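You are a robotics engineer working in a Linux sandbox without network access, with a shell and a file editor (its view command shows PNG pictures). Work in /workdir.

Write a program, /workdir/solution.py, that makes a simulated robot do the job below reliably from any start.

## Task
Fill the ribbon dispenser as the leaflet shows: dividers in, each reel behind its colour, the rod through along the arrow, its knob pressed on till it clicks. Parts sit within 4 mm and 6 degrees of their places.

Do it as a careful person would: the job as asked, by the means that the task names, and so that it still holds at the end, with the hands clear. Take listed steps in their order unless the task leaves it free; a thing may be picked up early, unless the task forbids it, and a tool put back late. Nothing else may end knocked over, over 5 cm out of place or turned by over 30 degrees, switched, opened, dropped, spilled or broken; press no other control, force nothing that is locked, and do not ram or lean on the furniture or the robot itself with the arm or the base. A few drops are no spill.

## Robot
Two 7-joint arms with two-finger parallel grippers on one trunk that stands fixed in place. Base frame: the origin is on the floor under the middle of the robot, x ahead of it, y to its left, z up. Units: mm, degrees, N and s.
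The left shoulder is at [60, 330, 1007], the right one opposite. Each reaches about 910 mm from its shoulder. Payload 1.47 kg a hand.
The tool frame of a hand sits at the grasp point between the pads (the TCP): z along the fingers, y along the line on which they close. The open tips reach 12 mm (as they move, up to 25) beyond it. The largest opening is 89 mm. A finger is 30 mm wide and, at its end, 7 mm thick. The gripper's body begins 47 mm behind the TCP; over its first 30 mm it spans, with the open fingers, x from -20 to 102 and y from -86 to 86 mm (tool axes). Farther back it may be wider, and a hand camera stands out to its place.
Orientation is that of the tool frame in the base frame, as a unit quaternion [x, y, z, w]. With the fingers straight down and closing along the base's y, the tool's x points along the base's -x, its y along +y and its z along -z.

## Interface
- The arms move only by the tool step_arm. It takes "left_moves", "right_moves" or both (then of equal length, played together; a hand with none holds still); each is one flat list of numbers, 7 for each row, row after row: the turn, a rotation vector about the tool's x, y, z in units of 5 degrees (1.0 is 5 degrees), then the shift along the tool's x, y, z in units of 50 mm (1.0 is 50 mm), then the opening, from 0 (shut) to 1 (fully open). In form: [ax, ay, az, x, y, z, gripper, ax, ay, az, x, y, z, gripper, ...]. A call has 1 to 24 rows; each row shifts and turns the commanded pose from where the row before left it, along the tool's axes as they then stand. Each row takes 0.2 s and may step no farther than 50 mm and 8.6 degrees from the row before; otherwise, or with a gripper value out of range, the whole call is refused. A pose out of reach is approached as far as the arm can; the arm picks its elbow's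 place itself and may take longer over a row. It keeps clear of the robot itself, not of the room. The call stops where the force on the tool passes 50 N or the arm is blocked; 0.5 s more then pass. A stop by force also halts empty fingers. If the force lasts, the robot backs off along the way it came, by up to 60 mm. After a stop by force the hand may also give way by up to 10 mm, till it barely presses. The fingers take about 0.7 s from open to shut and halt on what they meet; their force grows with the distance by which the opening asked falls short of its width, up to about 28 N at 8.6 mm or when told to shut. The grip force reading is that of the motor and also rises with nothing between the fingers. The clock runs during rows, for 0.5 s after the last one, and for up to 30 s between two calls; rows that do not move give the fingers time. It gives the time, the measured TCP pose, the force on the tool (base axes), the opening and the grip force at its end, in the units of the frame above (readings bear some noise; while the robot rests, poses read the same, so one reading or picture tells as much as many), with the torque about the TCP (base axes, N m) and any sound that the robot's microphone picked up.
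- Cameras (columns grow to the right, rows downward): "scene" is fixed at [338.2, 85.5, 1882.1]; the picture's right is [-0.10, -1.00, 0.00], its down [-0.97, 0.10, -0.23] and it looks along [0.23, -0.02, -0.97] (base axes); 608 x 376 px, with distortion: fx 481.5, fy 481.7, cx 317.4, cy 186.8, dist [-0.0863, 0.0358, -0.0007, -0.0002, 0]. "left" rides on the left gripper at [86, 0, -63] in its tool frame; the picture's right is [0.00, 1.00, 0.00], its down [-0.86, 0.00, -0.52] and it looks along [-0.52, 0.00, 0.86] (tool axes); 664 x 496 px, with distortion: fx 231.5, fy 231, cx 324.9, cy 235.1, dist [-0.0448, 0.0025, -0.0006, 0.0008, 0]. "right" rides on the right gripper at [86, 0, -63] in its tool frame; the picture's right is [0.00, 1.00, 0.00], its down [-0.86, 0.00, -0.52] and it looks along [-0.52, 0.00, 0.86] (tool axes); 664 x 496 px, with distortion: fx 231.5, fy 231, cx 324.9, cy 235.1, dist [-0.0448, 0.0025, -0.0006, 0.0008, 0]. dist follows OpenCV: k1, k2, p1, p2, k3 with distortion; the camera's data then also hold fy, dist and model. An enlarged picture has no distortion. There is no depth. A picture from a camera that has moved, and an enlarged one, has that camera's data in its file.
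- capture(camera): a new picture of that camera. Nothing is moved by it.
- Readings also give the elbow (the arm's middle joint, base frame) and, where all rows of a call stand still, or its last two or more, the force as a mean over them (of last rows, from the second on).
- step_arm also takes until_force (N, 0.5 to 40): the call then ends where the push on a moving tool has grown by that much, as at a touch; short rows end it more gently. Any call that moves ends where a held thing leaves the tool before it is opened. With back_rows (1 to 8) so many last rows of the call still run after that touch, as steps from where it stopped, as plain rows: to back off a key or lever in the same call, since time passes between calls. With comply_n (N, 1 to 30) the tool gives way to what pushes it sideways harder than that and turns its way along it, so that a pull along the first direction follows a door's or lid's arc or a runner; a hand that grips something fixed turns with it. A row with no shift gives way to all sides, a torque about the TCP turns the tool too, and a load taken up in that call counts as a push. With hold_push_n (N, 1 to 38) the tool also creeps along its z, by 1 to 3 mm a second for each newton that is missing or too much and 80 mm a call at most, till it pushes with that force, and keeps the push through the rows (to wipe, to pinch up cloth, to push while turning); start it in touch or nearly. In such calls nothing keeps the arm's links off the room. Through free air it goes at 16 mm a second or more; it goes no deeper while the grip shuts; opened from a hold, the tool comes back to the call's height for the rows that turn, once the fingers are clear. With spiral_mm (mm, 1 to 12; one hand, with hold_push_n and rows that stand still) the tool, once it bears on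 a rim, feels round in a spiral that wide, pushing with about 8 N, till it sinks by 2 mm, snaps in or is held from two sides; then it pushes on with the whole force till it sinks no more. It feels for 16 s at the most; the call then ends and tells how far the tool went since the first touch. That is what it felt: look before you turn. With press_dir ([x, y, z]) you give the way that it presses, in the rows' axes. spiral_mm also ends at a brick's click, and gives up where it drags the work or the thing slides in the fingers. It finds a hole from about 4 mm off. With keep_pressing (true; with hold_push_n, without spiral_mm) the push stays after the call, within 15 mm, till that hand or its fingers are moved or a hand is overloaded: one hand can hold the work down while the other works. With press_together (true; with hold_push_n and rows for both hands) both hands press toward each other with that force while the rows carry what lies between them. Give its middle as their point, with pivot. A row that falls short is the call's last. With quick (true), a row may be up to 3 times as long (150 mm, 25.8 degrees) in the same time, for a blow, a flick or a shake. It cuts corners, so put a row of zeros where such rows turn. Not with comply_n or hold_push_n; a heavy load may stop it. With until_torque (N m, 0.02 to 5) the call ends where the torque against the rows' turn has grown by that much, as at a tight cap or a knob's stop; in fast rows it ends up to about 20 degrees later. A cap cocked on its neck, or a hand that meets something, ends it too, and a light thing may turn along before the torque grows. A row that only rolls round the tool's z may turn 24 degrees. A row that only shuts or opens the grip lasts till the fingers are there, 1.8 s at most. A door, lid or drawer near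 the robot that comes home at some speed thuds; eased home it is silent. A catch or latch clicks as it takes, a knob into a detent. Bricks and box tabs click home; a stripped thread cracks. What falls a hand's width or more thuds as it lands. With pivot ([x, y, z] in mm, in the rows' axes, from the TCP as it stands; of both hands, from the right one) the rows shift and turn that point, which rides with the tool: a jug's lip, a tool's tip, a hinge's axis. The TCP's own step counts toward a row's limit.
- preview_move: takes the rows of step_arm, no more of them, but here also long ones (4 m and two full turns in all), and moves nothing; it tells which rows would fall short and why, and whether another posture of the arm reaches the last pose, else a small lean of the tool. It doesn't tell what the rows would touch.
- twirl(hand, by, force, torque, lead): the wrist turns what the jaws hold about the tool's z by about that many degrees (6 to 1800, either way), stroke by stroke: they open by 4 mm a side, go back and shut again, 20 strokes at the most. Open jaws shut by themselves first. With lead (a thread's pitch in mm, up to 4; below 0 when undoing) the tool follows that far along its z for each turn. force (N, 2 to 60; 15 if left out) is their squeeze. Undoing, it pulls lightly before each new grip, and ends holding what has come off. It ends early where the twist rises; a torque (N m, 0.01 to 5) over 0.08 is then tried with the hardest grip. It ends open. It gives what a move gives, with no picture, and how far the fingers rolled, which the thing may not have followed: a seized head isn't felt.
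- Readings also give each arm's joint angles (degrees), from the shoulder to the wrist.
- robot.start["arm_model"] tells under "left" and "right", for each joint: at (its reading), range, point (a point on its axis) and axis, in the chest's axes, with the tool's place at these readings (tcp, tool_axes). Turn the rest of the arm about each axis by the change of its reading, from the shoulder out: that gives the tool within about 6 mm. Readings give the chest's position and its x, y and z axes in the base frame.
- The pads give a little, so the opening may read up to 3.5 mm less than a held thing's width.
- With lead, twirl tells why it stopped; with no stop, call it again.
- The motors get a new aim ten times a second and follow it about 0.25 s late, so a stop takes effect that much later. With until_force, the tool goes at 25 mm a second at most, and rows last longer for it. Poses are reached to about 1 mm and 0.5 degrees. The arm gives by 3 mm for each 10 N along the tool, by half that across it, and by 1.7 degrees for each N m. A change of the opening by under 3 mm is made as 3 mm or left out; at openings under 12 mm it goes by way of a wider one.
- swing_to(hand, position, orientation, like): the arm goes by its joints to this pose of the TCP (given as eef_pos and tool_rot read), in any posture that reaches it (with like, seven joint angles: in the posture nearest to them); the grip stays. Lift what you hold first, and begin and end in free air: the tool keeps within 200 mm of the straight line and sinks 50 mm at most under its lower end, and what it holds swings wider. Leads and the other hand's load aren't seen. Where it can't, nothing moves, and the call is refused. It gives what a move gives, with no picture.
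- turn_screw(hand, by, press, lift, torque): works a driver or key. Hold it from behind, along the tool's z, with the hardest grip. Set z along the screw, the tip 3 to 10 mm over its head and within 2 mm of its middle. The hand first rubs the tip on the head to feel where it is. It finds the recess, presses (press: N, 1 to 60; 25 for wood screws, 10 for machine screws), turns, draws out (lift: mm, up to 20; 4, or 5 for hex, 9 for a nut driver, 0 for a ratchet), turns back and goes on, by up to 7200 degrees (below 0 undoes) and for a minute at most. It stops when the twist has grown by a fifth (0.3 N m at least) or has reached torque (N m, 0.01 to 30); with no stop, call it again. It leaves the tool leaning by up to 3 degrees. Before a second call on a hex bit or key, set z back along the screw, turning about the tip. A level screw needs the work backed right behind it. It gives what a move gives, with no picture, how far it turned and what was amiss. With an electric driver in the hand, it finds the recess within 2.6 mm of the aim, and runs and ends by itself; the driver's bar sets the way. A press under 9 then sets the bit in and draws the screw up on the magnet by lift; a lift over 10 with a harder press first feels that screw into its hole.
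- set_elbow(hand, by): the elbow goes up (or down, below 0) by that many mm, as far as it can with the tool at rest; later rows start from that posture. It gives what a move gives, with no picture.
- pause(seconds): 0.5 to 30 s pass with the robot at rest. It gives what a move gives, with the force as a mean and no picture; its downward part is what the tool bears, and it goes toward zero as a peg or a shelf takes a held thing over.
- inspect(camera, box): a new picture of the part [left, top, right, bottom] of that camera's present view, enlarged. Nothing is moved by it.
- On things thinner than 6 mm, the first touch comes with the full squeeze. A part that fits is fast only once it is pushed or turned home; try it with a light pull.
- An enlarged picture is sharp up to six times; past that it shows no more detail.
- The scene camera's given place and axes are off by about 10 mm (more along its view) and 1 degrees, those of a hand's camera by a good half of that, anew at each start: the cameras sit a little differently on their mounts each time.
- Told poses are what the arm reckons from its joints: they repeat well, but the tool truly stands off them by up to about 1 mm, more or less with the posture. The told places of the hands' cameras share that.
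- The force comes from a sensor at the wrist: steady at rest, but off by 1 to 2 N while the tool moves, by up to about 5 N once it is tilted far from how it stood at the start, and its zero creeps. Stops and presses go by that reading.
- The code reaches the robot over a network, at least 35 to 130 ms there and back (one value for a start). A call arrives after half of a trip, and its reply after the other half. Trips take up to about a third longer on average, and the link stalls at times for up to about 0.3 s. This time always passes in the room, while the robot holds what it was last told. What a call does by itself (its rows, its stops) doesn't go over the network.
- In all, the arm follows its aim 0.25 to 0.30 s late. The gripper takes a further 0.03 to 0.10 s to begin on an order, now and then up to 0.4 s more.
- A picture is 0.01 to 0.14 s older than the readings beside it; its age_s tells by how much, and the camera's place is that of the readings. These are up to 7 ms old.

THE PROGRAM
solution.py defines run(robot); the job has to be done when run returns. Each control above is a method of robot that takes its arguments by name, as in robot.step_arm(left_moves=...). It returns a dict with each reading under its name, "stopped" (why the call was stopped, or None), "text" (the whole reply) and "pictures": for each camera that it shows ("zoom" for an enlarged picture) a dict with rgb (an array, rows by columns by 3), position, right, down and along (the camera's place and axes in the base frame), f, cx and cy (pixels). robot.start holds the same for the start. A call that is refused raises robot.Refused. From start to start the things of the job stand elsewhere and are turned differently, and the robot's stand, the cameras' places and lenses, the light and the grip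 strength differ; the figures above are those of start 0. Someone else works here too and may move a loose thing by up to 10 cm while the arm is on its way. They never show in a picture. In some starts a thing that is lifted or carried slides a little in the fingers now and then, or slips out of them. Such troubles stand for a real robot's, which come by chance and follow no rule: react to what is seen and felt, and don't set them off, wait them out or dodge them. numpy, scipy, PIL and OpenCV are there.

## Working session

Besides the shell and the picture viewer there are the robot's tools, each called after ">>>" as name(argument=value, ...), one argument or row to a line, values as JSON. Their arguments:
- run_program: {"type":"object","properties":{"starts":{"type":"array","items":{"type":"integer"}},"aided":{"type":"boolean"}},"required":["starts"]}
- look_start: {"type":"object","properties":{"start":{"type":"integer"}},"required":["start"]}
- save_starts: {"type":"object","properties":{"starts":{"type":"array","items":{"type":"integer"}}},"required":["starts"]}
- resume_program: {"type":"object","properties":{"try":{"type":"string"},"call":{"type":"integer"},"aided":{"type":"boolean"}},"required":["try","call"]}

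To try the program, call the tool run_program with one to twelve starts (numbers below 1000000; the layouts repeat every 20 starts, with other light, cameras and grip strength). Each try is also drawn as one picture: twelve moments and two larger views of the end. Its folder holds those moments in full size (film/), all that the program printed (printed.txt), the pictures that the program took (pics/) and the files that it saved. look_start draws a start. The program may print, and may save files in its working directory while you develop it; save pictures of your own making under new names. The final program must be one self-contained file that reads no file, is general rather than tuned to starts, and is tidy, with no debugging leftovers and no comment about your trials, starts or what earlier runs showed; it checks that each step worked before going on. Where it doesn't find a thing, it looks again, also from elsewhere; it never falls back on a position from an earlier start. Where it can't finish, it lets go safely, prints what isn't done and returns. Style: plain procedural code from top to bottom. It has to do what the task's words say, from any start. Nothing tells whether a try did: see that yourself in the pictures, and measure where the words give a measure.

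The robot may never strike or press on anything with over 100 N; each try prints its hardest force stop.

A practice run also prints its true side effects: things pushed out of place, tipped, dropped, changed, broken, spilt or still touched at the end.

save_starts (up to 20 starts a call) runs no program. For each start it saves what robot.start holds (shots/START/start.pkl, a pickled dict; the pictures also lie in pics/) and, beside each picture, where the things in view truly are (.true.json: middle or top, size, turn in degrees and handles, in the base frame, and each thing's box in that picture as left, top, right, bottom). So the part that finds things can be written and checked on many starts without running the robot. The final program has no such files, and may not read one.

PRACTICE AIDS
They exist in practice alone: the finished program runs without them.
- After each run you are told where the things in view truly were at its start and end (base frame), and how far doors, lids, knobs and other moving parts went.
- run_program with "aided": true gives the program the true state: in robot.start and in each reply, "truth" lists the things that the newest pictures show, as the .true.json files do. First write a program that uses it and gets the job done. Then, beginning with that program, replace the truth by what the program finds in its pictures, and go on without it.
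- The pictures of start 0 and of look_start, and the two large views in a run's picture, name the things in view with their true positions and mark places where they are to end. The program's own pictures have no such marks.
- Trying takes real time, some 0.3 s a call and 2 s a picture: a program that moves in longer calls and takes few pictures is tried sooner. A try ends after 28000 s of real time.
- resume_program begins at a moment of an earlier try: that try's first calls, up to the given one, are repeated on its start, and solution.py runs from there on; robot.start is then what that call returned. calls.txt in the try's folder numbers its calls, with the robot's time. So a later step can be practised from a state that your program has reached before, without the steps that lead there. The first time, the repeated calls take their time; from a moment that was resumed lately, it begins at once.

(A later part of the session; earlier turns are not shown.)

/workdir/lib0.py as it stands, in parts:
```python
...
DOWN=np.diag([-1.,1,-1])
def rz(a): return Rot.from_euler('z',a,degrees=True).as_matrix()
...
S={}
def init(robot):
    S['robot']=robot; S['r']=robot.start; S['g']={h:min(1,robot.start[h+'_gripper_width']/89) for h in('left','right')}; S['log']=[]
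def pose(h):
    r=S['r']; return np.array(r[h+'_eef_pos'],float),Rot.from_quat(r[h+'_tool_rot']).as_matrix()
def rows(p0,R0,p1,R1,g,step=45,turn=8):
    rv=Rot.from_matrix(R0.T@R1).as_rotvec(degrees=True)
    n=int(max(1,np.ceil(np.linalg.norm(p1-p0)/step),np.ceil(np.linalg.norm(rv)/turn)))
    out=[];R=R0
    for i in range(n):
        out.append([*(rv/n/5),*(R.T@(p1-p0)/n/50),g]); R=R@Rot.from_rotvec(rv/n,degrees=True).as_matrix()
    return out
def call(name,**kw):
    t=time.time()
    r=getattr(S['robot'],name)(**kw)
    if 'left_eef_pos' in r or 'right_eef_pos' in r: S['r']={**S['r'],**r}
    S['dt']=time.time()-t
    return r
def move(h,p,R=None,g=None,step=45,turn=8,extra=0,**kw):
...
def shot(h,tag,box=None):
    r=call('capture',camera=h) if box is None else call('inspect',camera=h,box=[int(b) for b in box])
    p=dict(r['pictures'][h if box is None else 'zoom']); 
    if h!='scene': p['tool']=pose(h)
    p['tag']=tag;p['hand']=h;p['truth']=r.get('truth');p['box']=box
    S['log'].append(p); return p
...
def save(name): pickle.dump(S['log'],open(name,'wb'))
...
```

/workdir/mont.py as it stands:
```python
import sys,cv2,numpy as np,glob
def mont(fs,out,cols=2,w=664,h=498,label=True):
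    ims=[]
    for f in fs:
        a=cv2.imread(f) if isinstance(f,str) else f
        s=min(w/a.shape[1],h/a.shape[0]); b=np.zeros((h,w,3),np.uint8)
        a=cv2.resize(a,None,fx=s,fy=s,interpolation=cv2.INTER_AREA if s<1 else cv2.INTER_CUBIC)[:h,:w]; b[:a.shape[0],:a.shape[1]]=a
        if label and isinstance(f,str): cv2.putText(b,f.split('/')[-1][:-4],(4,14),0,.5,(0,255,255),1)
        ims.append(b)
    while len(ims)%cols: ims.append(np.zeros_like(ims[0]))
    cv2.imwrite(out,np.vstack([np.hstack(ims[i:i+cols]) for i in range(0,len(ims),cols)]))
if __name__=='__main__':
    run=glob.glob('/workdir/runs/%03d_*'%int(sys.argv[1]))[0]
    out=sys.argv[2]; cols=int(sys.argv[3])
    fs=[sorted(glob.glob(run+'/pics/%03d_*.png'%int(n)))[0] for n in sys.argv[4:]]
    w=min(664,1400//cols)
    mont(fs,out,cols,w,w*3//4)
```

>>> run_program(
  starts=[0],
  aided=true,
)

```text
start 0: the program ran to its end; ended at 41 s after 69 calls; force stops 0; side effects: none; picture: runs/004_start0/film.png
truly, at the start (base frame, mm): dispenser frame middle [581.0, -10.0, 768.0], turned 153.0 degrees; ribbon divider middle [687.0, 426.0, 768.0], turned -90.0 degrees; ribbon divider middle [687.0, 378.0, 768.0], turned -90.0 degrees; ribbon divider middle [687.0, 330.0, 768.0], turned -90.0 degrees; ribbon divider middle [687.0, 282.0, 768.0], turned -90.0 degrees; ribbon divider middle [687.0, 234.0, 768.0], turned -90.0 degrees; blue satin reel middle [670.0, -260.0, 771.0], turned -180.0 degrees; yellow satin reel middle [560.0, -335.0, 771.0], turned -180.0 degrees; red satin reel middle [560.0, -185.0, 771.0], turned -180.0 degrees; green satin reel middle [670.0, -185.0, 771.0], turned -180.0 degrees; purple satin reel middle [670.0, -335.0, 771.0], turned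 -180.0 degrees; orange satin reel middle [560.0, -260.0, 771.0], turned -180.0 degrees; ribbon rod middle [594.0, 330.0, 763.0], turned 0.0 degrees; rod end knob middle [535.0, 290.0, 762.0], turned -82.0 degrees
truly, at the end (base frame, mm): dispenser frame middle [581.0, -10.0, 768.0], turned 153.0 degrees; ribbon divider middle [687.0, 426.0, 768.0], turned -90.0 degrees; ribbon divider middle [687.0, 378.0, 768.0], turned -90.0 degrees; ribbon divider middle [687.0, 330.0, 768.0], turned -90.0 degrees; ribbon divider middle [687.0, 282.0, 768.0], turned -90.0 degrees; ribbon divider middle [687.0, 234.0, 768.0], turned -90.0 degrees; blue satin reel middle [670.0, -260.0, 771.0], turned -180.0 degrees; yellow satin reel middle [560.0, -335.0, 771.0], turned -180.0 degrees; red satin reel middle [560.0, -185.0, 771.0], turned -180.0 degrees; green satin reel middle [670.0, -185.0, 771.0], turned -180.0 degrees; purple satin reel middle [670.0, -335.0, 771.0], turned -180.0 degrees; orange satin reel middle [560.0, -260.0, 771.0], turned -180.0 degrees; ribbon rod middle [594.0, 330.0, 763.0], turned 0.0 degrees; rod end knob middle [535.0, 290.0, 762.0], turned -82.0 degrees; white reel tray middle [630.0, -260.0, 746.0], turned -90.0 degrees; pink parts tray middle [635.0, 330.0, 752.0], turned -90.0 degrees
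 ] F [-0.6, 0.3, 0.1] w 89.0 0.1 None t 6.4 dt 0.5 [] [-119.5, -25.6, 116.3, 112.8, 27.0, 58.4, 164.2]
left to [627.5 300.  893.2] err [ 0.5  0.7 -0.4] [-0.06 -0.04  0.25] F [-0.6, 0.0, -0.7] w 89.0 0.0 None t 8.6 dt 0.4 [] [-154.9, -56.7, 132.0, 55.3, 33.4, 105.9, 166.9]
left to [580.2 280.2 893.1] err [9.2 4.7 0.8] [ -2.19   4.68 -10.05] F [-0.3, 0.1, -0.7] w 89.0 0.1 None t 11.2 dt 0.5 [] [-122.9, -94.3, 65.9, 97.0, 89.5, 119.3, 175.4]
left to [600.  272.  893.1] err [-11.2  11.5  -0.5] [ -4.13   3.79 -55.01] F [-0.4, 0.2, -0.3] w 89.0 0.0 None t 13.4 dt 0.3 [] [-122.0, -92.9, 67.3, 97.2, 88.2, 117.9, 175.5]
left to [600.  230.9 876. ] err [-11.1  52.7  16.7] [-22.47  13.29 -53.9 ] F [-0.3, 0.1, -0.3] w 89.0 0.2 None t 14.9 dt 0.3 [] [-122.1, -92.9, 67.3, 97.2, 88.3, 117.9, 175.5]
left to [628.  300.  893.1] err [-39.1 -16.4  -0.4] [  -7.     -0.46 -144.92] F [-0.4, 0.1, -0.3] w 89.0 0.0 None t 16.4 dt 0.3 [] [-122.1, -92.9, 67.3, 97.2, 88.3, 117.9, 175.5]
left to [600.  328.  893.1] err [ 0.5  0.  -0.3] [ 0.32  0.16 -0.32] F [-0.5, 0.2, -0.1] w 89.0 0.1 None t 20.9 dt 0.9 [] [-123.5, -92.9, 68.4, 100.4, 88.6, 111.7, 46.0]
left to [600.  369.1 876. ] err [ 0.3 -1.4  0.4] [0.13 0.17 0.05] F [-0.1, 0.0, -0.5] w 89.0 0.1 None t 22.8 dt 0.3 [] [-135.7, -84.5, 76.8, 98.7, 94.8, 118.3, 38.5]
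left to [ 400.  400. 1000.] err [-0.7  1.5 -0.8] [-0.41 -0.41 -0.01] F [-0.1, 0.0, -0.9] w 89.0 0.0 None t 25.4 dt 0.5 [] [-126.8, -78.9, 54.5, 123.6, 64.2, 131.5, 12.7]
right to [ 532.  -185.   896.1] err [ 0.7 -0.3  0. ] [-0.11 -0.11  0.  ] F [0.0, 0.2, -0.1] w 89.0 0.1 None t 27.2 dt 0.4 [] [49.5, 10.9, -33.9, 118.0, 7.5, 53.1, -168.4]
right to [ 587.5 -185.   896.2] err [0.6 0.  0.9] [ 0.36 -0.04  0.04] F [-0.3, 0.2, -0.4] w 89.0 0.0 None t 29.1 dt 0.4 [] [26.3, 42.5, -21.6, 68.6, 17.6, 96.5, -175.3]
right to [ 560.  -167.4  879. ] err [-0.1 -0.7  0.2] [ 0.08 -0.08 -0.16] F [-0.4, -0.5, -0.5] w 89.0 0.1 None t 32.4 dt 0.7 [] [56.3, 20.8, -42.0, 111.4, 17.2, 53.9, -83.9]
right to [ 560.  -131.5  866.5] err [0.5 0.9 0.3] [-0.46 -0.09 -0.07] F [0.0, 0.5, 0.1] w 89.0 0.1 None t 34.1 dt 0.3 [] [64.3, 33.4, -43.1, 99.2, 3.9, 64.0, -67.3]
right to [ 577.6 -185.   879. ] err [-0.3 -0.4 -1.2] [ 0.23  0.34 -0.11] F [0.0, 0.7, -0.1] w 89.0 0.1 None t 37.4 dt 0.7 [] [66.0, 31.2, -58.4, 107.2, 31.1, 59.5, -5.4]
right to [ 560.  -238.5  866.5] err [-0.2  0.2  0.4] [ 0.2  -0.22  0.29] F [-0.9, -0.3, -0.3] w 89.0 0.1 None t 40.7 dt 0.7 [] [62.5, 31.6, -67.7, 115.4, 55.6, 66.4, 57.1]
```

```bash
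cd /workdir; d=$(ls -d runs/* | tail -1); cat $d/printed.txt; python3 -c "
import pickle,cv2,sys
from mont import mont
L=pickle.load(open('$d/log.pkl','rb'))
for k in 'DKTHQlr':
    ims=[]
    for p in L:
        if p['tag'][0]==k:
            a=p['rgb'][...,::-1].copy(); cv2.putText(a,p['tag'],(4,24),0,.8,(0,255,255),2); ims.append(a)
    mont(ims,f'my/{k}.png',3,480,360)
"
```

```text
right to [ 400. -300. 1000.] err [-0.4 -0.8 -0.4] [ 0.   -0.11  0.11] F [0.0, 0.5, 0.3] w 89.0 0.1 None t 1.8 dt 0.5 [] [41.9, -31.5, -30.7, 136.3, -16.4, 72.0, -159.9]
left to [ 500.  330. 1000.] err [-0.4 -0.1  0.2] [0.11 0.11 0.  ] F [-0.2, 0.0, -0.3] w 89.0 0.1 None t 4.0 dt 0.6 [] [-38.7, -8.5, 36.6, 118.8, 5.4, 68.2, 175.7]
left to [572.  300.  893.1] err [-0.6  0.7  0.3] [0.   0.11 0.  ] F [-0.6, 0.3, 0.1] w 89.0 0.1 None t 6.4 dt 0.5 [] [-119.5, -25.6, 116.3, 112.8, 27.0, 58.4, 164.2]
left to [627.5 300.  893.2] err [ 0.5  0.7 -0.4] [-0.06 -0.04  0.25] F [-0.6, 0.0, -0.7] w 89.0 0.0 None t 8.6 dt 0.4 [] [-154.9, -56.7, 132.0, 55.3, 33.4, 105.9, 166.9]
left to [580.2 280.2 893.1] err [9.2 4.7 0.8] [ -2.19   4.68 -10.05] F [-0.3, 0.1, -0.7] w 89.0 0.1 None t 11.2 dt 0.5 [] [-122.9, -94.3, 65.9, 97.0, 89.5, 119.3, 175.4]
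left to [600.  272.  893.1] err [-11.2  11.5  -0.5] [ -4.13   3.79 -55.01] F [-0.4, 0.2, -0.3] w 89.0 0.0 None t 13.4 dt 0.3 [] [-122.0, -92.9, 67.3, 97.2, 88.2, 117.9, 175.5]
left to [600.  230.9 876. ] err [-11.1  52.7  16.7] [-22.47  13.29 -53.9 ] F [-0.3, 0.1, -0.3] w 89.0 0.2 None t 14.9 dt 0.3 [] [-122.1, -92.9, 67.3, 97.2, 88.3, 117.9, 175.5]
left to [628.  300.  893.1] err [-39.1 -16.4  -0.4] [  -7.     -0.46 -144.92] F [-0.4, 0.1, -0.3] w 89.0 0.0 None t 16.4 dt 0.3 [] [-122.1, -92.9, 67.3, 97.2, 88.3, 117.9, 175.5]
left to [600.  328.  893.1] err [ 0.5  0.  -0.3] [ 0.32  0.16 -0.32] F [-0.5, 0.2, -0.1] w 89.0 0.1 None t 20.9 dt 0.9 [] [-123.5, -92.9, 68.4, 100.4, 88.6, 111.7, 46.0]
left to [600.  369.1 876. ] err [ 0.3 -1.4  0.4] [0.13 0.17 0.05] F [-0.1, 0.0, -0.5] w 89.0 0.1 None t 22.8 dt 0.3 [] [-135.7, -84.5, 76.8, 98.7, 94.8, 118.3, 38.5]
left to [ 400.  400. 1000.] err [-0.7  1.5 -0.8] [-0.41 -0.41 -0.01] F [-0.1, 0.0, -0.9] w 89.0 0.0 None t 25.4 dt 0.5 [] [-126.8, -78.9, 54.5, 123.6, 64.2, 131.5, 12.7]
right to [ 532.  -185.   896.1] err [ 0.7 -0.3  0. ] [-0.11 -0.11  0.  ] F [0.0, 0.2, -0.1] w 89.0 0.1 None t 27.2 dt 0.4 [] [49.5, 10.9, -33.9, 118.0, 7.5, 53.1, -168.4]
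right to [ 587.5 -185.   896.2] err [0.6 0.  0.9] [ 0.36 -0.04  0.04] F [-0.3, 0.2, -0.4] w 89.0 0.0 None t 29.1 dt 0.4 [] [26.3, 42.5, -21.6, 68.6, 17.6, 96.5, -175.3]
right to [ 560.  -167.4  879. ] err [-0.1 -0.7  0.2] [ 0.08 -0.08 -0.16] F [-0.4, -0.5, -0.5] w 89.0 0.1 None t 32.4 dt 0.7 [] [56.3, 20.8, -42.0, 111.4, 17.2, 53.9, -83.9]
right to [ 560.  -131.5  866.5] err [0.5 0.9 0.3] [-0.46 -0.09 -0.07] F [0.0, 0.5, 0.1] w 89.0 0.1 None t 34.1 dt 0.3 [] [64.3, 33.4, -43.1, 99.2, 3.9, 64.0, -67.3]
right to [ 577.6 -185.   879. ] err [-0.3 -0.4 -1.2] [ 0.23  0.34 -0.11] F [0.0, 0.7, -0.1] w 89.0 0.1 None t 37.4 dt 0.7 [] [66.0, 31.2, -58.4, 107.2, 31.1, 59.5, -5.4]
right to [ 560.  -238.5  866.5] err [-0.2  0.2  0.4] [ 0.2  -0.22  0.29] F [-0.9, -0.3, -0.3] w 89.0 0.1 None t 40.7 dt 0.7 [] [62.5, 31.6, -67.7, 115.4, 55.6, 66.4, 57.1]
```

View /workdir/my/D.png

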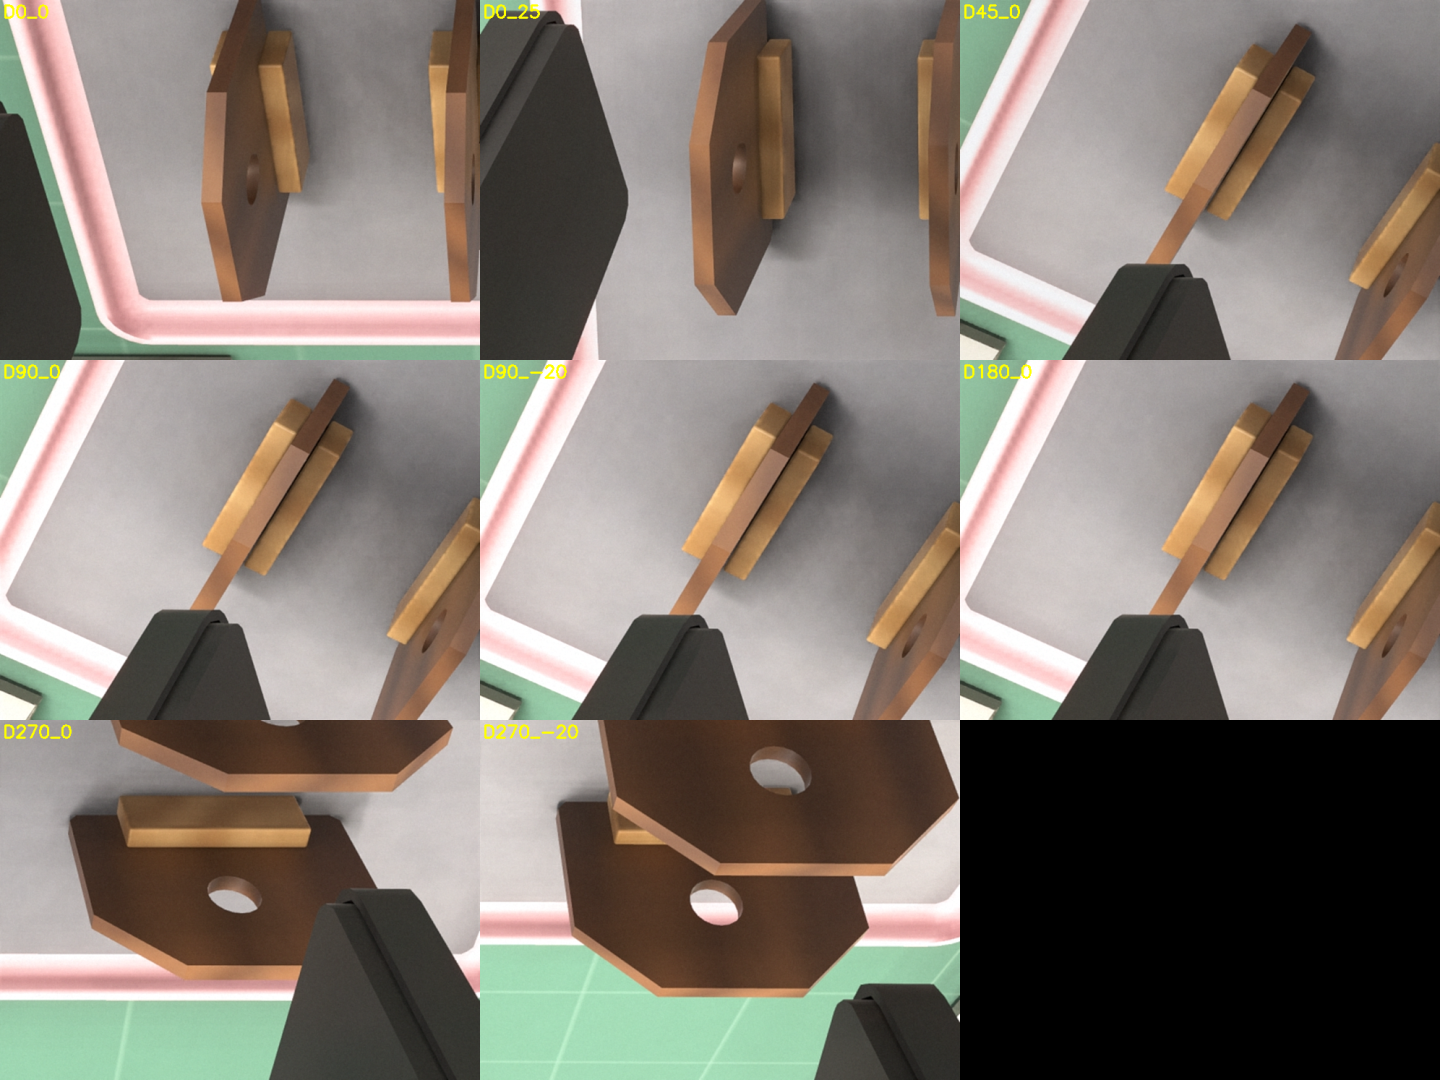

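View /workdir/my/K.png

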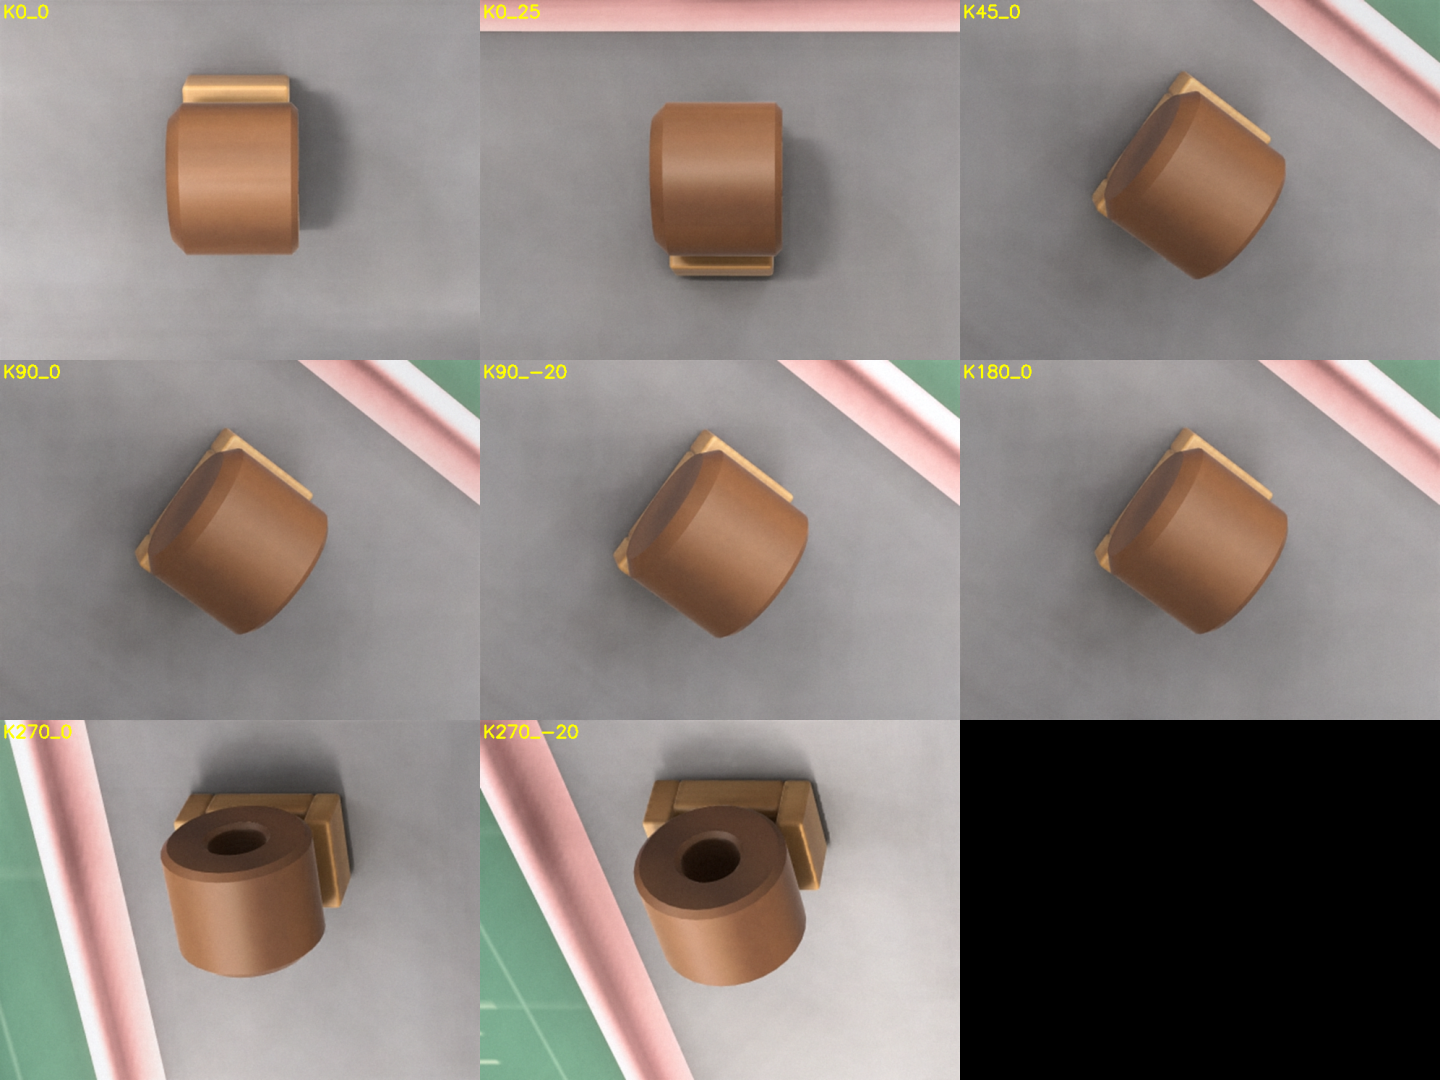

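View /workdir/my/Q.png

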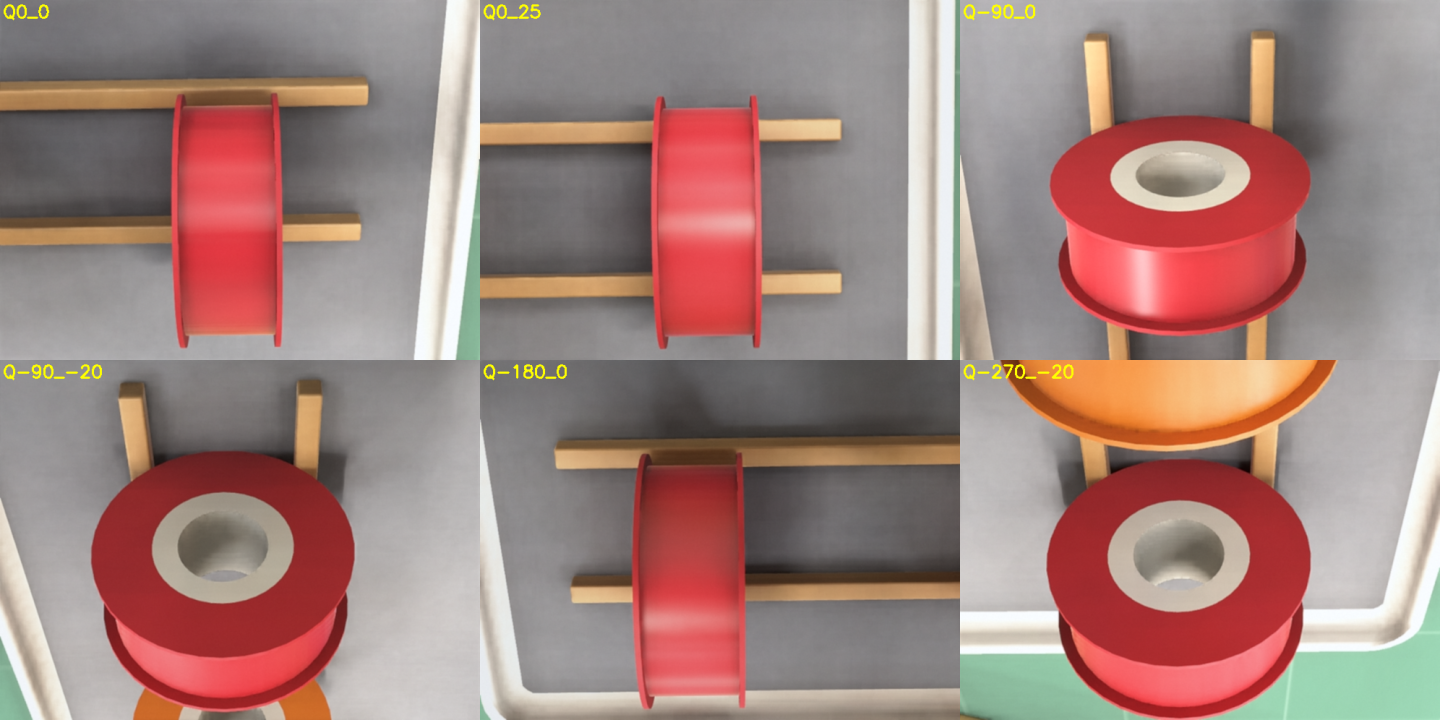

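```bash
cd /workdir; python3 -c "
import pickle,cv2,sys
from mont import mont
L=pickle.load(open('runs/004_start0/log.pkl','rb'))
ims=[p['rgb'][...,::-1].copy() for p in L if p['tag'] in ('T0_0','T0_25','T270_0','H0_0','H0_25','H270_0')]
mont(ims,'my/a.png',2,600,450)
"
```

```text
(no output)
```

View /workdir/my/a.png

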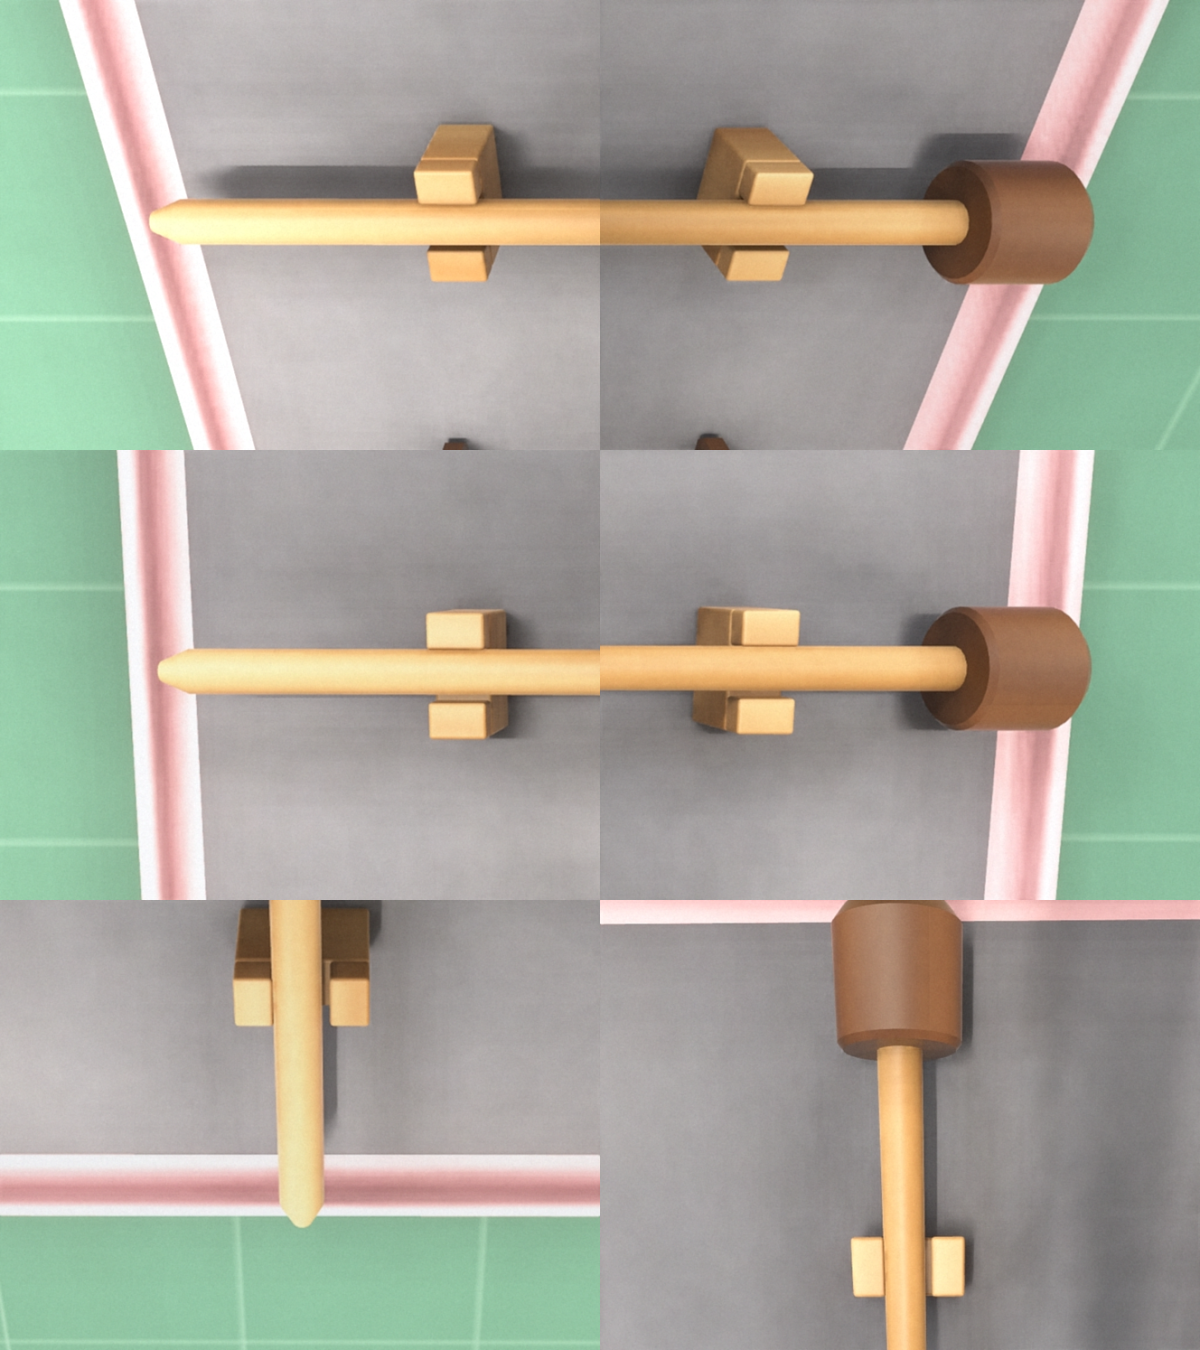

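```bash
cd /workdir; python3 -c "
import pickle,numpy as np
from scipy.spatial.transform import Rotation as Rot
np.set_printoptions(precision=3,suppress=True,linewidth=200)
for i in range(20):
    d=pickle.load(open(f'shots/{i}/start.pkl','rb'))
    o=[]
    for h in ('left','right'):
        c=d[h] if h in d else d['pictures'][h]; R=Rot.from_quat(d[h+'_tool_rot']).as_matrix()
        o+=[R.T@(c['position']-d[h+'_eef_pos']),R.T@c['along']]
    print(i,*o,c['f'],c['fy'],c['cx'],c['cy'],c['dist'],c['model'],c['rgb'].shape,d['left_joint angles'][6],d['right_joint angles'][6])
print(d.keys())
"
cat > solution.py <<'EOF'
import sys; sys.path.insert(0,'/workdir')
from lib0 import *
def raw(h,rows,**kw):
    r=call('step_arm',**{h+'_moves':[float(x) for row in rows for x in row]},**kw)
    print('  raw',np.round(rows[0],3),len(rows),r[h+'_eef_pos'],r[h+'_tool_rot'],r[h+'_ft_force'],r[h+'_gripper_width'],r[h+'_finger_force'],r['stopped'],r['time_s'])
    return r
def run(robot):
    init(robot)
    R=rz(-180)@DOWN
    move('right',[480,-100,1000],rz(-90)@DOWN)
    move('right',[500,-100,900],R)
    for k in range(3): raw('right',[[0,0,0,0,0,0,1]])
    call('pause',seconds=2); print(pose('right')[0])
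    for k in range(6): raw('right',[[0,0,0,0,0.2/50,0,1]])
    for k in range(6): raw('right',[[0,0,0,0,-0.2/50,0,1]])
    for k in range(4): raw('right',[[0,0,0,0.5/50,0,0,1]])
    for k in range(4): raw('right',[[0,0,0,-0.5/50,0,0,1]])
    for k in range(4): move('right',[500,-100,900],R)
    for k in range(3): move('right',[520,-80,880],R,extra=2)
    for k in range(3): move('right',[500,-100,900],R,step=5)
    for w in (0,.25,.6,1):
        move('right',[490,-110,775],rz(-90)@DOWN,g=w,extra=4)
        shot('right','finger%.2f'%w)
        r=move('right',[490,-110,740],step=2,until_force=3)
        print(r['text'].split('\n')[0:2], [k for k in r if not k.startswith(('left','right','chest'))])
        call('pause',seconds=1); print(pose('right')[0],S['r']['right_ft_force'])
    move('right',[490,-110,860],g=1)
    F=np.array([581,-10,768.])
    R=rz(153-360)@DOWN
    move('right',[581,-10,860],R)
    move('right',[581,-10,764],R)
    shot('right','pre')
    raw('right',[[0,0,0,0,0,0,0]]*3)
    shot('right','grip')
    move('right',[581,-10,770],R,g=0,extra=3)
    move('right',[560,20,770],rz(-90)@DOWN,turn=4,extra=3)
    shot('right','turned')
    move('right',[560,20,760],step=1,until_force=2)
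    raw('right',[[0,0,0,0,0,0,1]]*3)
    move('right',[560,20,900],g=1)
    shot('right','end')
    print(robot.preview_move(right_moves=[0,0,0,-6,0,0,1,0,0,0,0,6,0,1]))
    save('log.pkl')
EOF
```

```text
0 [ 86.8  -0.1 -63.3] [-0.517  0.001  0.856] [ 85.544   0.071 -64.143] [-0.516 -0.     0.857] 231.5 231.0 324.9 235.1 [-0.045  0.003 -0.001  0.001  0.   ] radial (496, 664, 3) 132.6 -140.0
1 [ 86.5   1.1 -62.9] [-0.517  0.001  0.856] [ 88.521  -1.029 -62.425] [-0.517  0.001  0.856] 231.5 231.0 324.9 235.1 [-0.045  0.003 -0.001  0.001  0.   ] radial (496, 664, 3) -152.4 -137.3
2 [ 85.4   0.3 -63.5] [-0.517 -0.001  0.856] [ 87.171  -0.447 -63.975] [-0.517 -0.001  0.856] 231.5 231.0 324.9 235.1 [-0.045  0.003 -0.001  0.001  0.   ] radial (496, 664, 3) -158.1 -149.1
3 [ 85.701  -0.429 -63.2  ] [-0.517 -0.     0.856] [ 86.927   0.419 -63.927] [-0.517  0.     0.856] 231.5 231.0 324.9 235.1 [-0.045  0.003 -0.001  0.001  0.   ] radial (496, 664, 3) -150.1 153.7
4 [ 86.573   0.273 -63.173] [-0.515 -0.     0.857] [ 85.501  -0.629 -63.7  ] [-0.516  0.001  0.857] 231.5 231.0 324.9 235.1 [-0.045  0.003 -0.001  0.001  0.   ] radial (496, 664, 3) 133.5 -148.8
5 [ 86.399   0.473 -63.2  ] [-0.518 -0.001  0.856] [ 85.673  -0.627 -63.67 ] [-0.517  0.     0.856] 231.5 231.0 324.9 235.1 [-0.045  0.003 -0.001  0.001  0.   ] radial (496, 664, 3) -148.5 124.3
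6 [ 85.599   0.571 -63.4  ] [-0.517 -0.     0.856] [ 86.571  -1.071 -64.376] [-0.518 -0.001  0.855] 231.5 231.0 324.9 235.1 [-0.045  0.003 -0.001  0.001  0.   ] radial (496, 664, 3) -152.2 -139.7
7 [ 86.125  -0.646 -63.029] [-0.519 -0.     0.855] [ 86.744   0.728 -64.246] [-0.516 -0.001  0.856] 231.5 231.0 324.9 235.1 [-0.045  0.003 -0.001  0.001  0.   ] radial (496, 664, 3) -141.7 -138.9
8 [ 85.5  -0.5 -61.5] [-0.517  0.002  0.856] [ 86.2   0.8 -64. ] [-0.517  0.001  0.856] 231.5 231.0 324.9 235.1 [-0.045  0.003 -0.001  0.001  0.   ] radial (496, 664, 3) -154.1 -157.4
9 [ 86.573   0.573 -63.375] [-0.518  0.     0.856] [ 85.473  -0.4   -63.771] [-0.516 -0.     0.856] 231.5 231.0 324.9 235.1 [-0.045  0.003 -0.001  0.001  0.   ] radial (496, 664, 3) -141.2 -139.2
10 [ 85.699   0.343 -63.3  ] [-0.517 -0.001  0.856] [ 86.9  -0.3 -64.2] [-0.516 -0.     0.856] 231.5 231.0 324.9 235.1 [-0.045  0.003 -0.001  0.001  0.   ] radial (496, 664, 3) -139.0 -150.6
11 [ 86.6  -0.6 -62.9] [-0.518  0.002  0.855] [ 86.072   0.772 -64.274] [-0.518  0.002  0.856] 231.5 231.0 324.9 235.1 [-0.045  0.003 -0.001  0.001  0.   ] radial (496, 664, 3) -154.6 -139.4
12 [ 85.924   0.943 -63.328] [-0.518 -0.001  0.855] [ 86.   -1.  -64.2] [-0.517  0.001  0.856] 231.5 231.0 324.9 235.1 [-0.045  0.003 -0.001  0.001  0.   ] radial (496, 664, 3) -150.3 -151.1
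13 [ 86.802  -0.726 -63.4  ] [-0.517 -0.001  0.856] [ 85.827   0.972 -64.128] [-0.518 -0.001  0.855] 231.5 231.0 324.9 235.1 [-0.045  0.003 -0.001  0.001  0.   ] radial (496, 664, 3) -142.4 -138.8
14 [ 85.2   0.2 -63.4] [-0.517 -0.001  0.856] [ 87.2    -0.628 -64.199] [-0.518  0.     0.855] 231.5 231.0 324.9 235.1 [-0.045  0.003 -0.001  0.001  0.   ] radial (496, 664, 3) 134.8 136.9
15 [ 86.601  -0.227 -63.3  ] [-0.517 -0.001  0.856] [ 85.472   0.8   -64.171] [-0.517 -0.001  0.856] 231.5 231.0 324.9 235.1 [-0.045  0.003 -0.001  0.001  0.   ] radial (496, 664, 3) -151.6 -139.2
16 [ 86.171   0.645 -63.472] [-0.515  0.002  0.857] [ 86.102  -0.828 -64.3  ] [-0.516  0.001  0.857] 231.5 231.0 324.9 235.1 [-0.045  0.003 -0.001  0.001  0.   ] radial (496, 664, 3) 136.8 -140.3
17 [ 85.273   0.071 -63.371] [-0.517  0.002  0.856] [ 87.2  -0.5 -64.2] [-0.517  0.001  0.856] 231.5 231.0 324.9 235.1 [-0.045  0.003 -0.001  0.001  0.   ] radial (496, 664, 3) -140.1 -151.7
18 [ 86.899  -0.448 -63.6  ] [-0.516  0.003  0.857] [ 85.1   0.6 -64.7] [-0.516  0.002  0.857] 231.5 231.0 324.9 235.1 [-0.045  0.003 -0.001  0.001  0.   ] radial (496, 664, 3) 154.5 -150.3
19 [ 85.4    -0.173 -63.4  ] [-0.518  0.001  0.855] [ 87.3     0.046 -64.4  ] [-0.519  0.001  0.855] 231.5 231.0 324.9 235.1 [-0.045  0.003 -0.001  0.001  0.   ] radial (496, 664, 3) -143.7 -150.4
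dict_keys(['stopped', 'text', 'time_s', 'left_eef_pos', 'left_tool_rot', 'left_ft_force', 'left_moment', 'left_gripper_width', 'left_finger_force', 'left_joint angles', 'left_elbow', 'right_eef_pos', 'right_tool_rot', 'right_ft_force', 'right_moment', 'right_gripper_width', 'right_finger_force', 'right_joint angles', 'right_elbow', 'chest position', 'chest axes', 'pictures', 'arm_model'])
```

>>> run_program(
  starts=[0],
  aided=true,
)

```text
start 0: the program ran to its end; ended at 88 s after 67 calls; force stops 0; side effects: none; picture: runs/005_start0/film.png
truly, at the start (base frame, mm): dispenser frame middle [581.0, -10.0, 768.0], turned 153.0 degrees; ribbon divider middle [687.0, 426.0, 768.0], turned -90.0 degrees; ribbon divider middle [687.0, 378.0, 768.0], turned -90.0 degrees; ribbon divider middle [687.0, 330.0, 768.0], turned -90.0 degrees; ribbon divider middle [687.0, 282.0, 768.0], turned -90.0 degrees; ribbon divider middle [687.0, 234.0, 768.0], turned -90.0 degrees; blue satin reel middle [670.0, -260.0, 771.0], turned -180.0 degrees; yellow satin reel middle [560.0, -335.0, 771.0], turned -180.0 degrees; red satin reel middle [560.0, -185.0, 771.0], turned -180.0 degrees; green satin reel middle [670.0, -185.0, 771.0], turned -180.0 degrees; purple satin reel middle [670.0, -335.0, 771.0], turned -180.0 degrees; orange satin reel middle [560.0, -260.0, 771.0], turned -180.0 degrees; ribbon rod middle [594.0, 330.0, 763.0], turned 0.0 degrees; rod end knob middle [535.0, 290.0, 762.0], turned -82.0 degrees
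truly, at the end (base frame, mm): dispenser frame middle [561.0, 19.0, 768.0], turned -90.0 degrees; ribbon divider middle [687.0, 426.0, 768.0], turned -90.0 degrees; ribbon divider middle [687.0, 378.0, 768.0], turned -90.0 degrees; ribbon divider middle [687.0, 330.0, 768.0], turned -90.0 degrees; ribbon divider middle [687.0, 282.0, 768.0], turned -90.0 degrees; ribbon divider middle [687.0, 234.0, 768.0], turned -90.0 degrees; blue satin reel middle [670.0, -260.0, 771.0], turned -180.0 degrees; yellow satin reel middle [560.0, -335.0, 771.0], turned -180.0 degrees; red satin reel middle [560.0, -185.0, 771.0], turned -180.0 degrees; green satin reel middle [670.0, -185.0, 771.0], turned -180.0 degrees; purple satin reel middle [670.0, -335.0, 771.0], turned -180.0 degrees; orange satin reel middle [560.0, -260.0, 771.0], turned -180.0 degrees; ribbon rod middle [594.0, 330.0, 763.0], turned 0.0 degrees; rod end knob middle [535.0, 290.0, 762.0], turned -82.0 degrees; white reel tray middle [630.0, -260.0, 746.0], turned -90.0 degrees; ribbon dispenser leaflet middle [885.0, 0.0, 873.0], turned -90.0 degrees
 short': 'row 2 (row 2: the arm is stretched; short by 93.0 mm and 0.0 degrees; no clear posture reaches the last pose from here)', 'truth': [{'name': 'dispenser frame', 'centre': [561.0, 19.0, 768.0], 'size': [240.0, 74.0, 56.0], 'yaw': -90.0, 'tilt': 0, 'foot_top_z': [740.0, 796.0]}, {'name': 'ribbon divider', 'centre': [687.0, 426.0, 768.0], 'size': [4.0, 62.0, 46.0], 'yaw': -90.0, 'tilt': 0, 'foot_top_z': [745.0, 791.0]}, {'name': 'ribbon divider', 'centre': [687.0, 378.0, 768.0], 'size': [4.0, 62.0, 46.0], 'yaw': -90.0, 'tilt': 0, 'foot_top_z': [745.0, 791.0]}, {'name': 'ribbon divider', 'centre': [687.0, 330.0, 768.0], 'size': [4.0, 62.0, 46.0], 'yaw': -90.0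, 'tilt': 0, 'foot_top_z': [745.0, 791.0]}, {'name': 'ribbon divider', 'centre': [687.0, 282.0, 768.0], 'size': [4.0, 62.0, 46.0], 'yaw': -90.0, 'tilt': 0, 'foot_top_z': [745.0, 791.0]}, {'name': 'ribbon divider', 'centre': [687.0, 234.0, 768.0], 'size': [4.0, 62.0, 46.0], 'yaw': -90.0, 'tilt': 0, 'foot_top_z': [745.0, 791.0]}, {'name': 'blue satin reel', 'centre': [670.0, -260.0, 771.0], 'size': [52.0, 52.0, 20.0], 'yaw': -180.0, 'tilt': 90, 'foot_top_z': [745.0, 797.0]}, {'name': 'yellow satin reel', 'centre': [560.0, -335.0, 771.0], 'size': [52.0, 52.0, 20.0], 'yaw': -180.0, 'tilt': 90, 'foot_top_z': [745.0, 797.0]}, {'name': 'red satin reel', 'centre': [560.0, -185.0, 771.0], 'size': [52.0, 52.0, 20.0], 'yaw': -180.0, 'tilt': 90, 'foot_top_z': [745.0, 797.0]}, {'name': 'green satin reel', 'centre': [670.0, -185.0, 771.0], 'size': [52.0, 52.0, 20.0], 'yaw': -180.0, 'tilt': 90, 'foot_top_z': [745.0, 797.0]}, {'name': 'purple satin reel', 'centre': [670.0, -335.0, 771.0], 'size': [52.0, 52.0, 20.0], 'yaw': -180.0, 'tilt': 90, 'foot_top_z': [745.0, 797.0]}, {'name': 'orange satin reel', 'centre': [560.0, -260.0, 771.0], 'size': [52.0, 52.0, 20.0], 'yaw': -180.0, 'tilt': 90, 'foot_top_z': [745.0, 797.0]}, {'name': 'ribbon rod', 'centre': [594.0, 330.0, 763.0], 'size': [22.0, 22.0, 273.0], 'yaw': 0.0, 'tilt': 90, 'foot_top_z': [749.0, 776.0]}, {'name': 'rod end knob', 'centre': [535.0, 290.0, 762.0], 'size': [22.0, 22.0, 19.0], 'yaw': -82.0, 'tilt': 90, 'foot_top_z': [751.0, 773.0]}, {'name': 'white reel tray', 'centre': [630.0, -260.0, 746.0], 'size': [260.0, 260.0, 13.0], 'yaw': -90.0, 'tilt': 0, 'foot_top_z': [740.0, 753.0]}, {'name': 'ribbon dispenser leaflet', 'centre': [885.0, 0.0, 873.0], 'size': [420.0, 193.0, 265.0], 'yaw': -90.0, 'tilt': 0, 'foot_top_z': [740.0,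 1005.0]}], 'pictures': {}}
```

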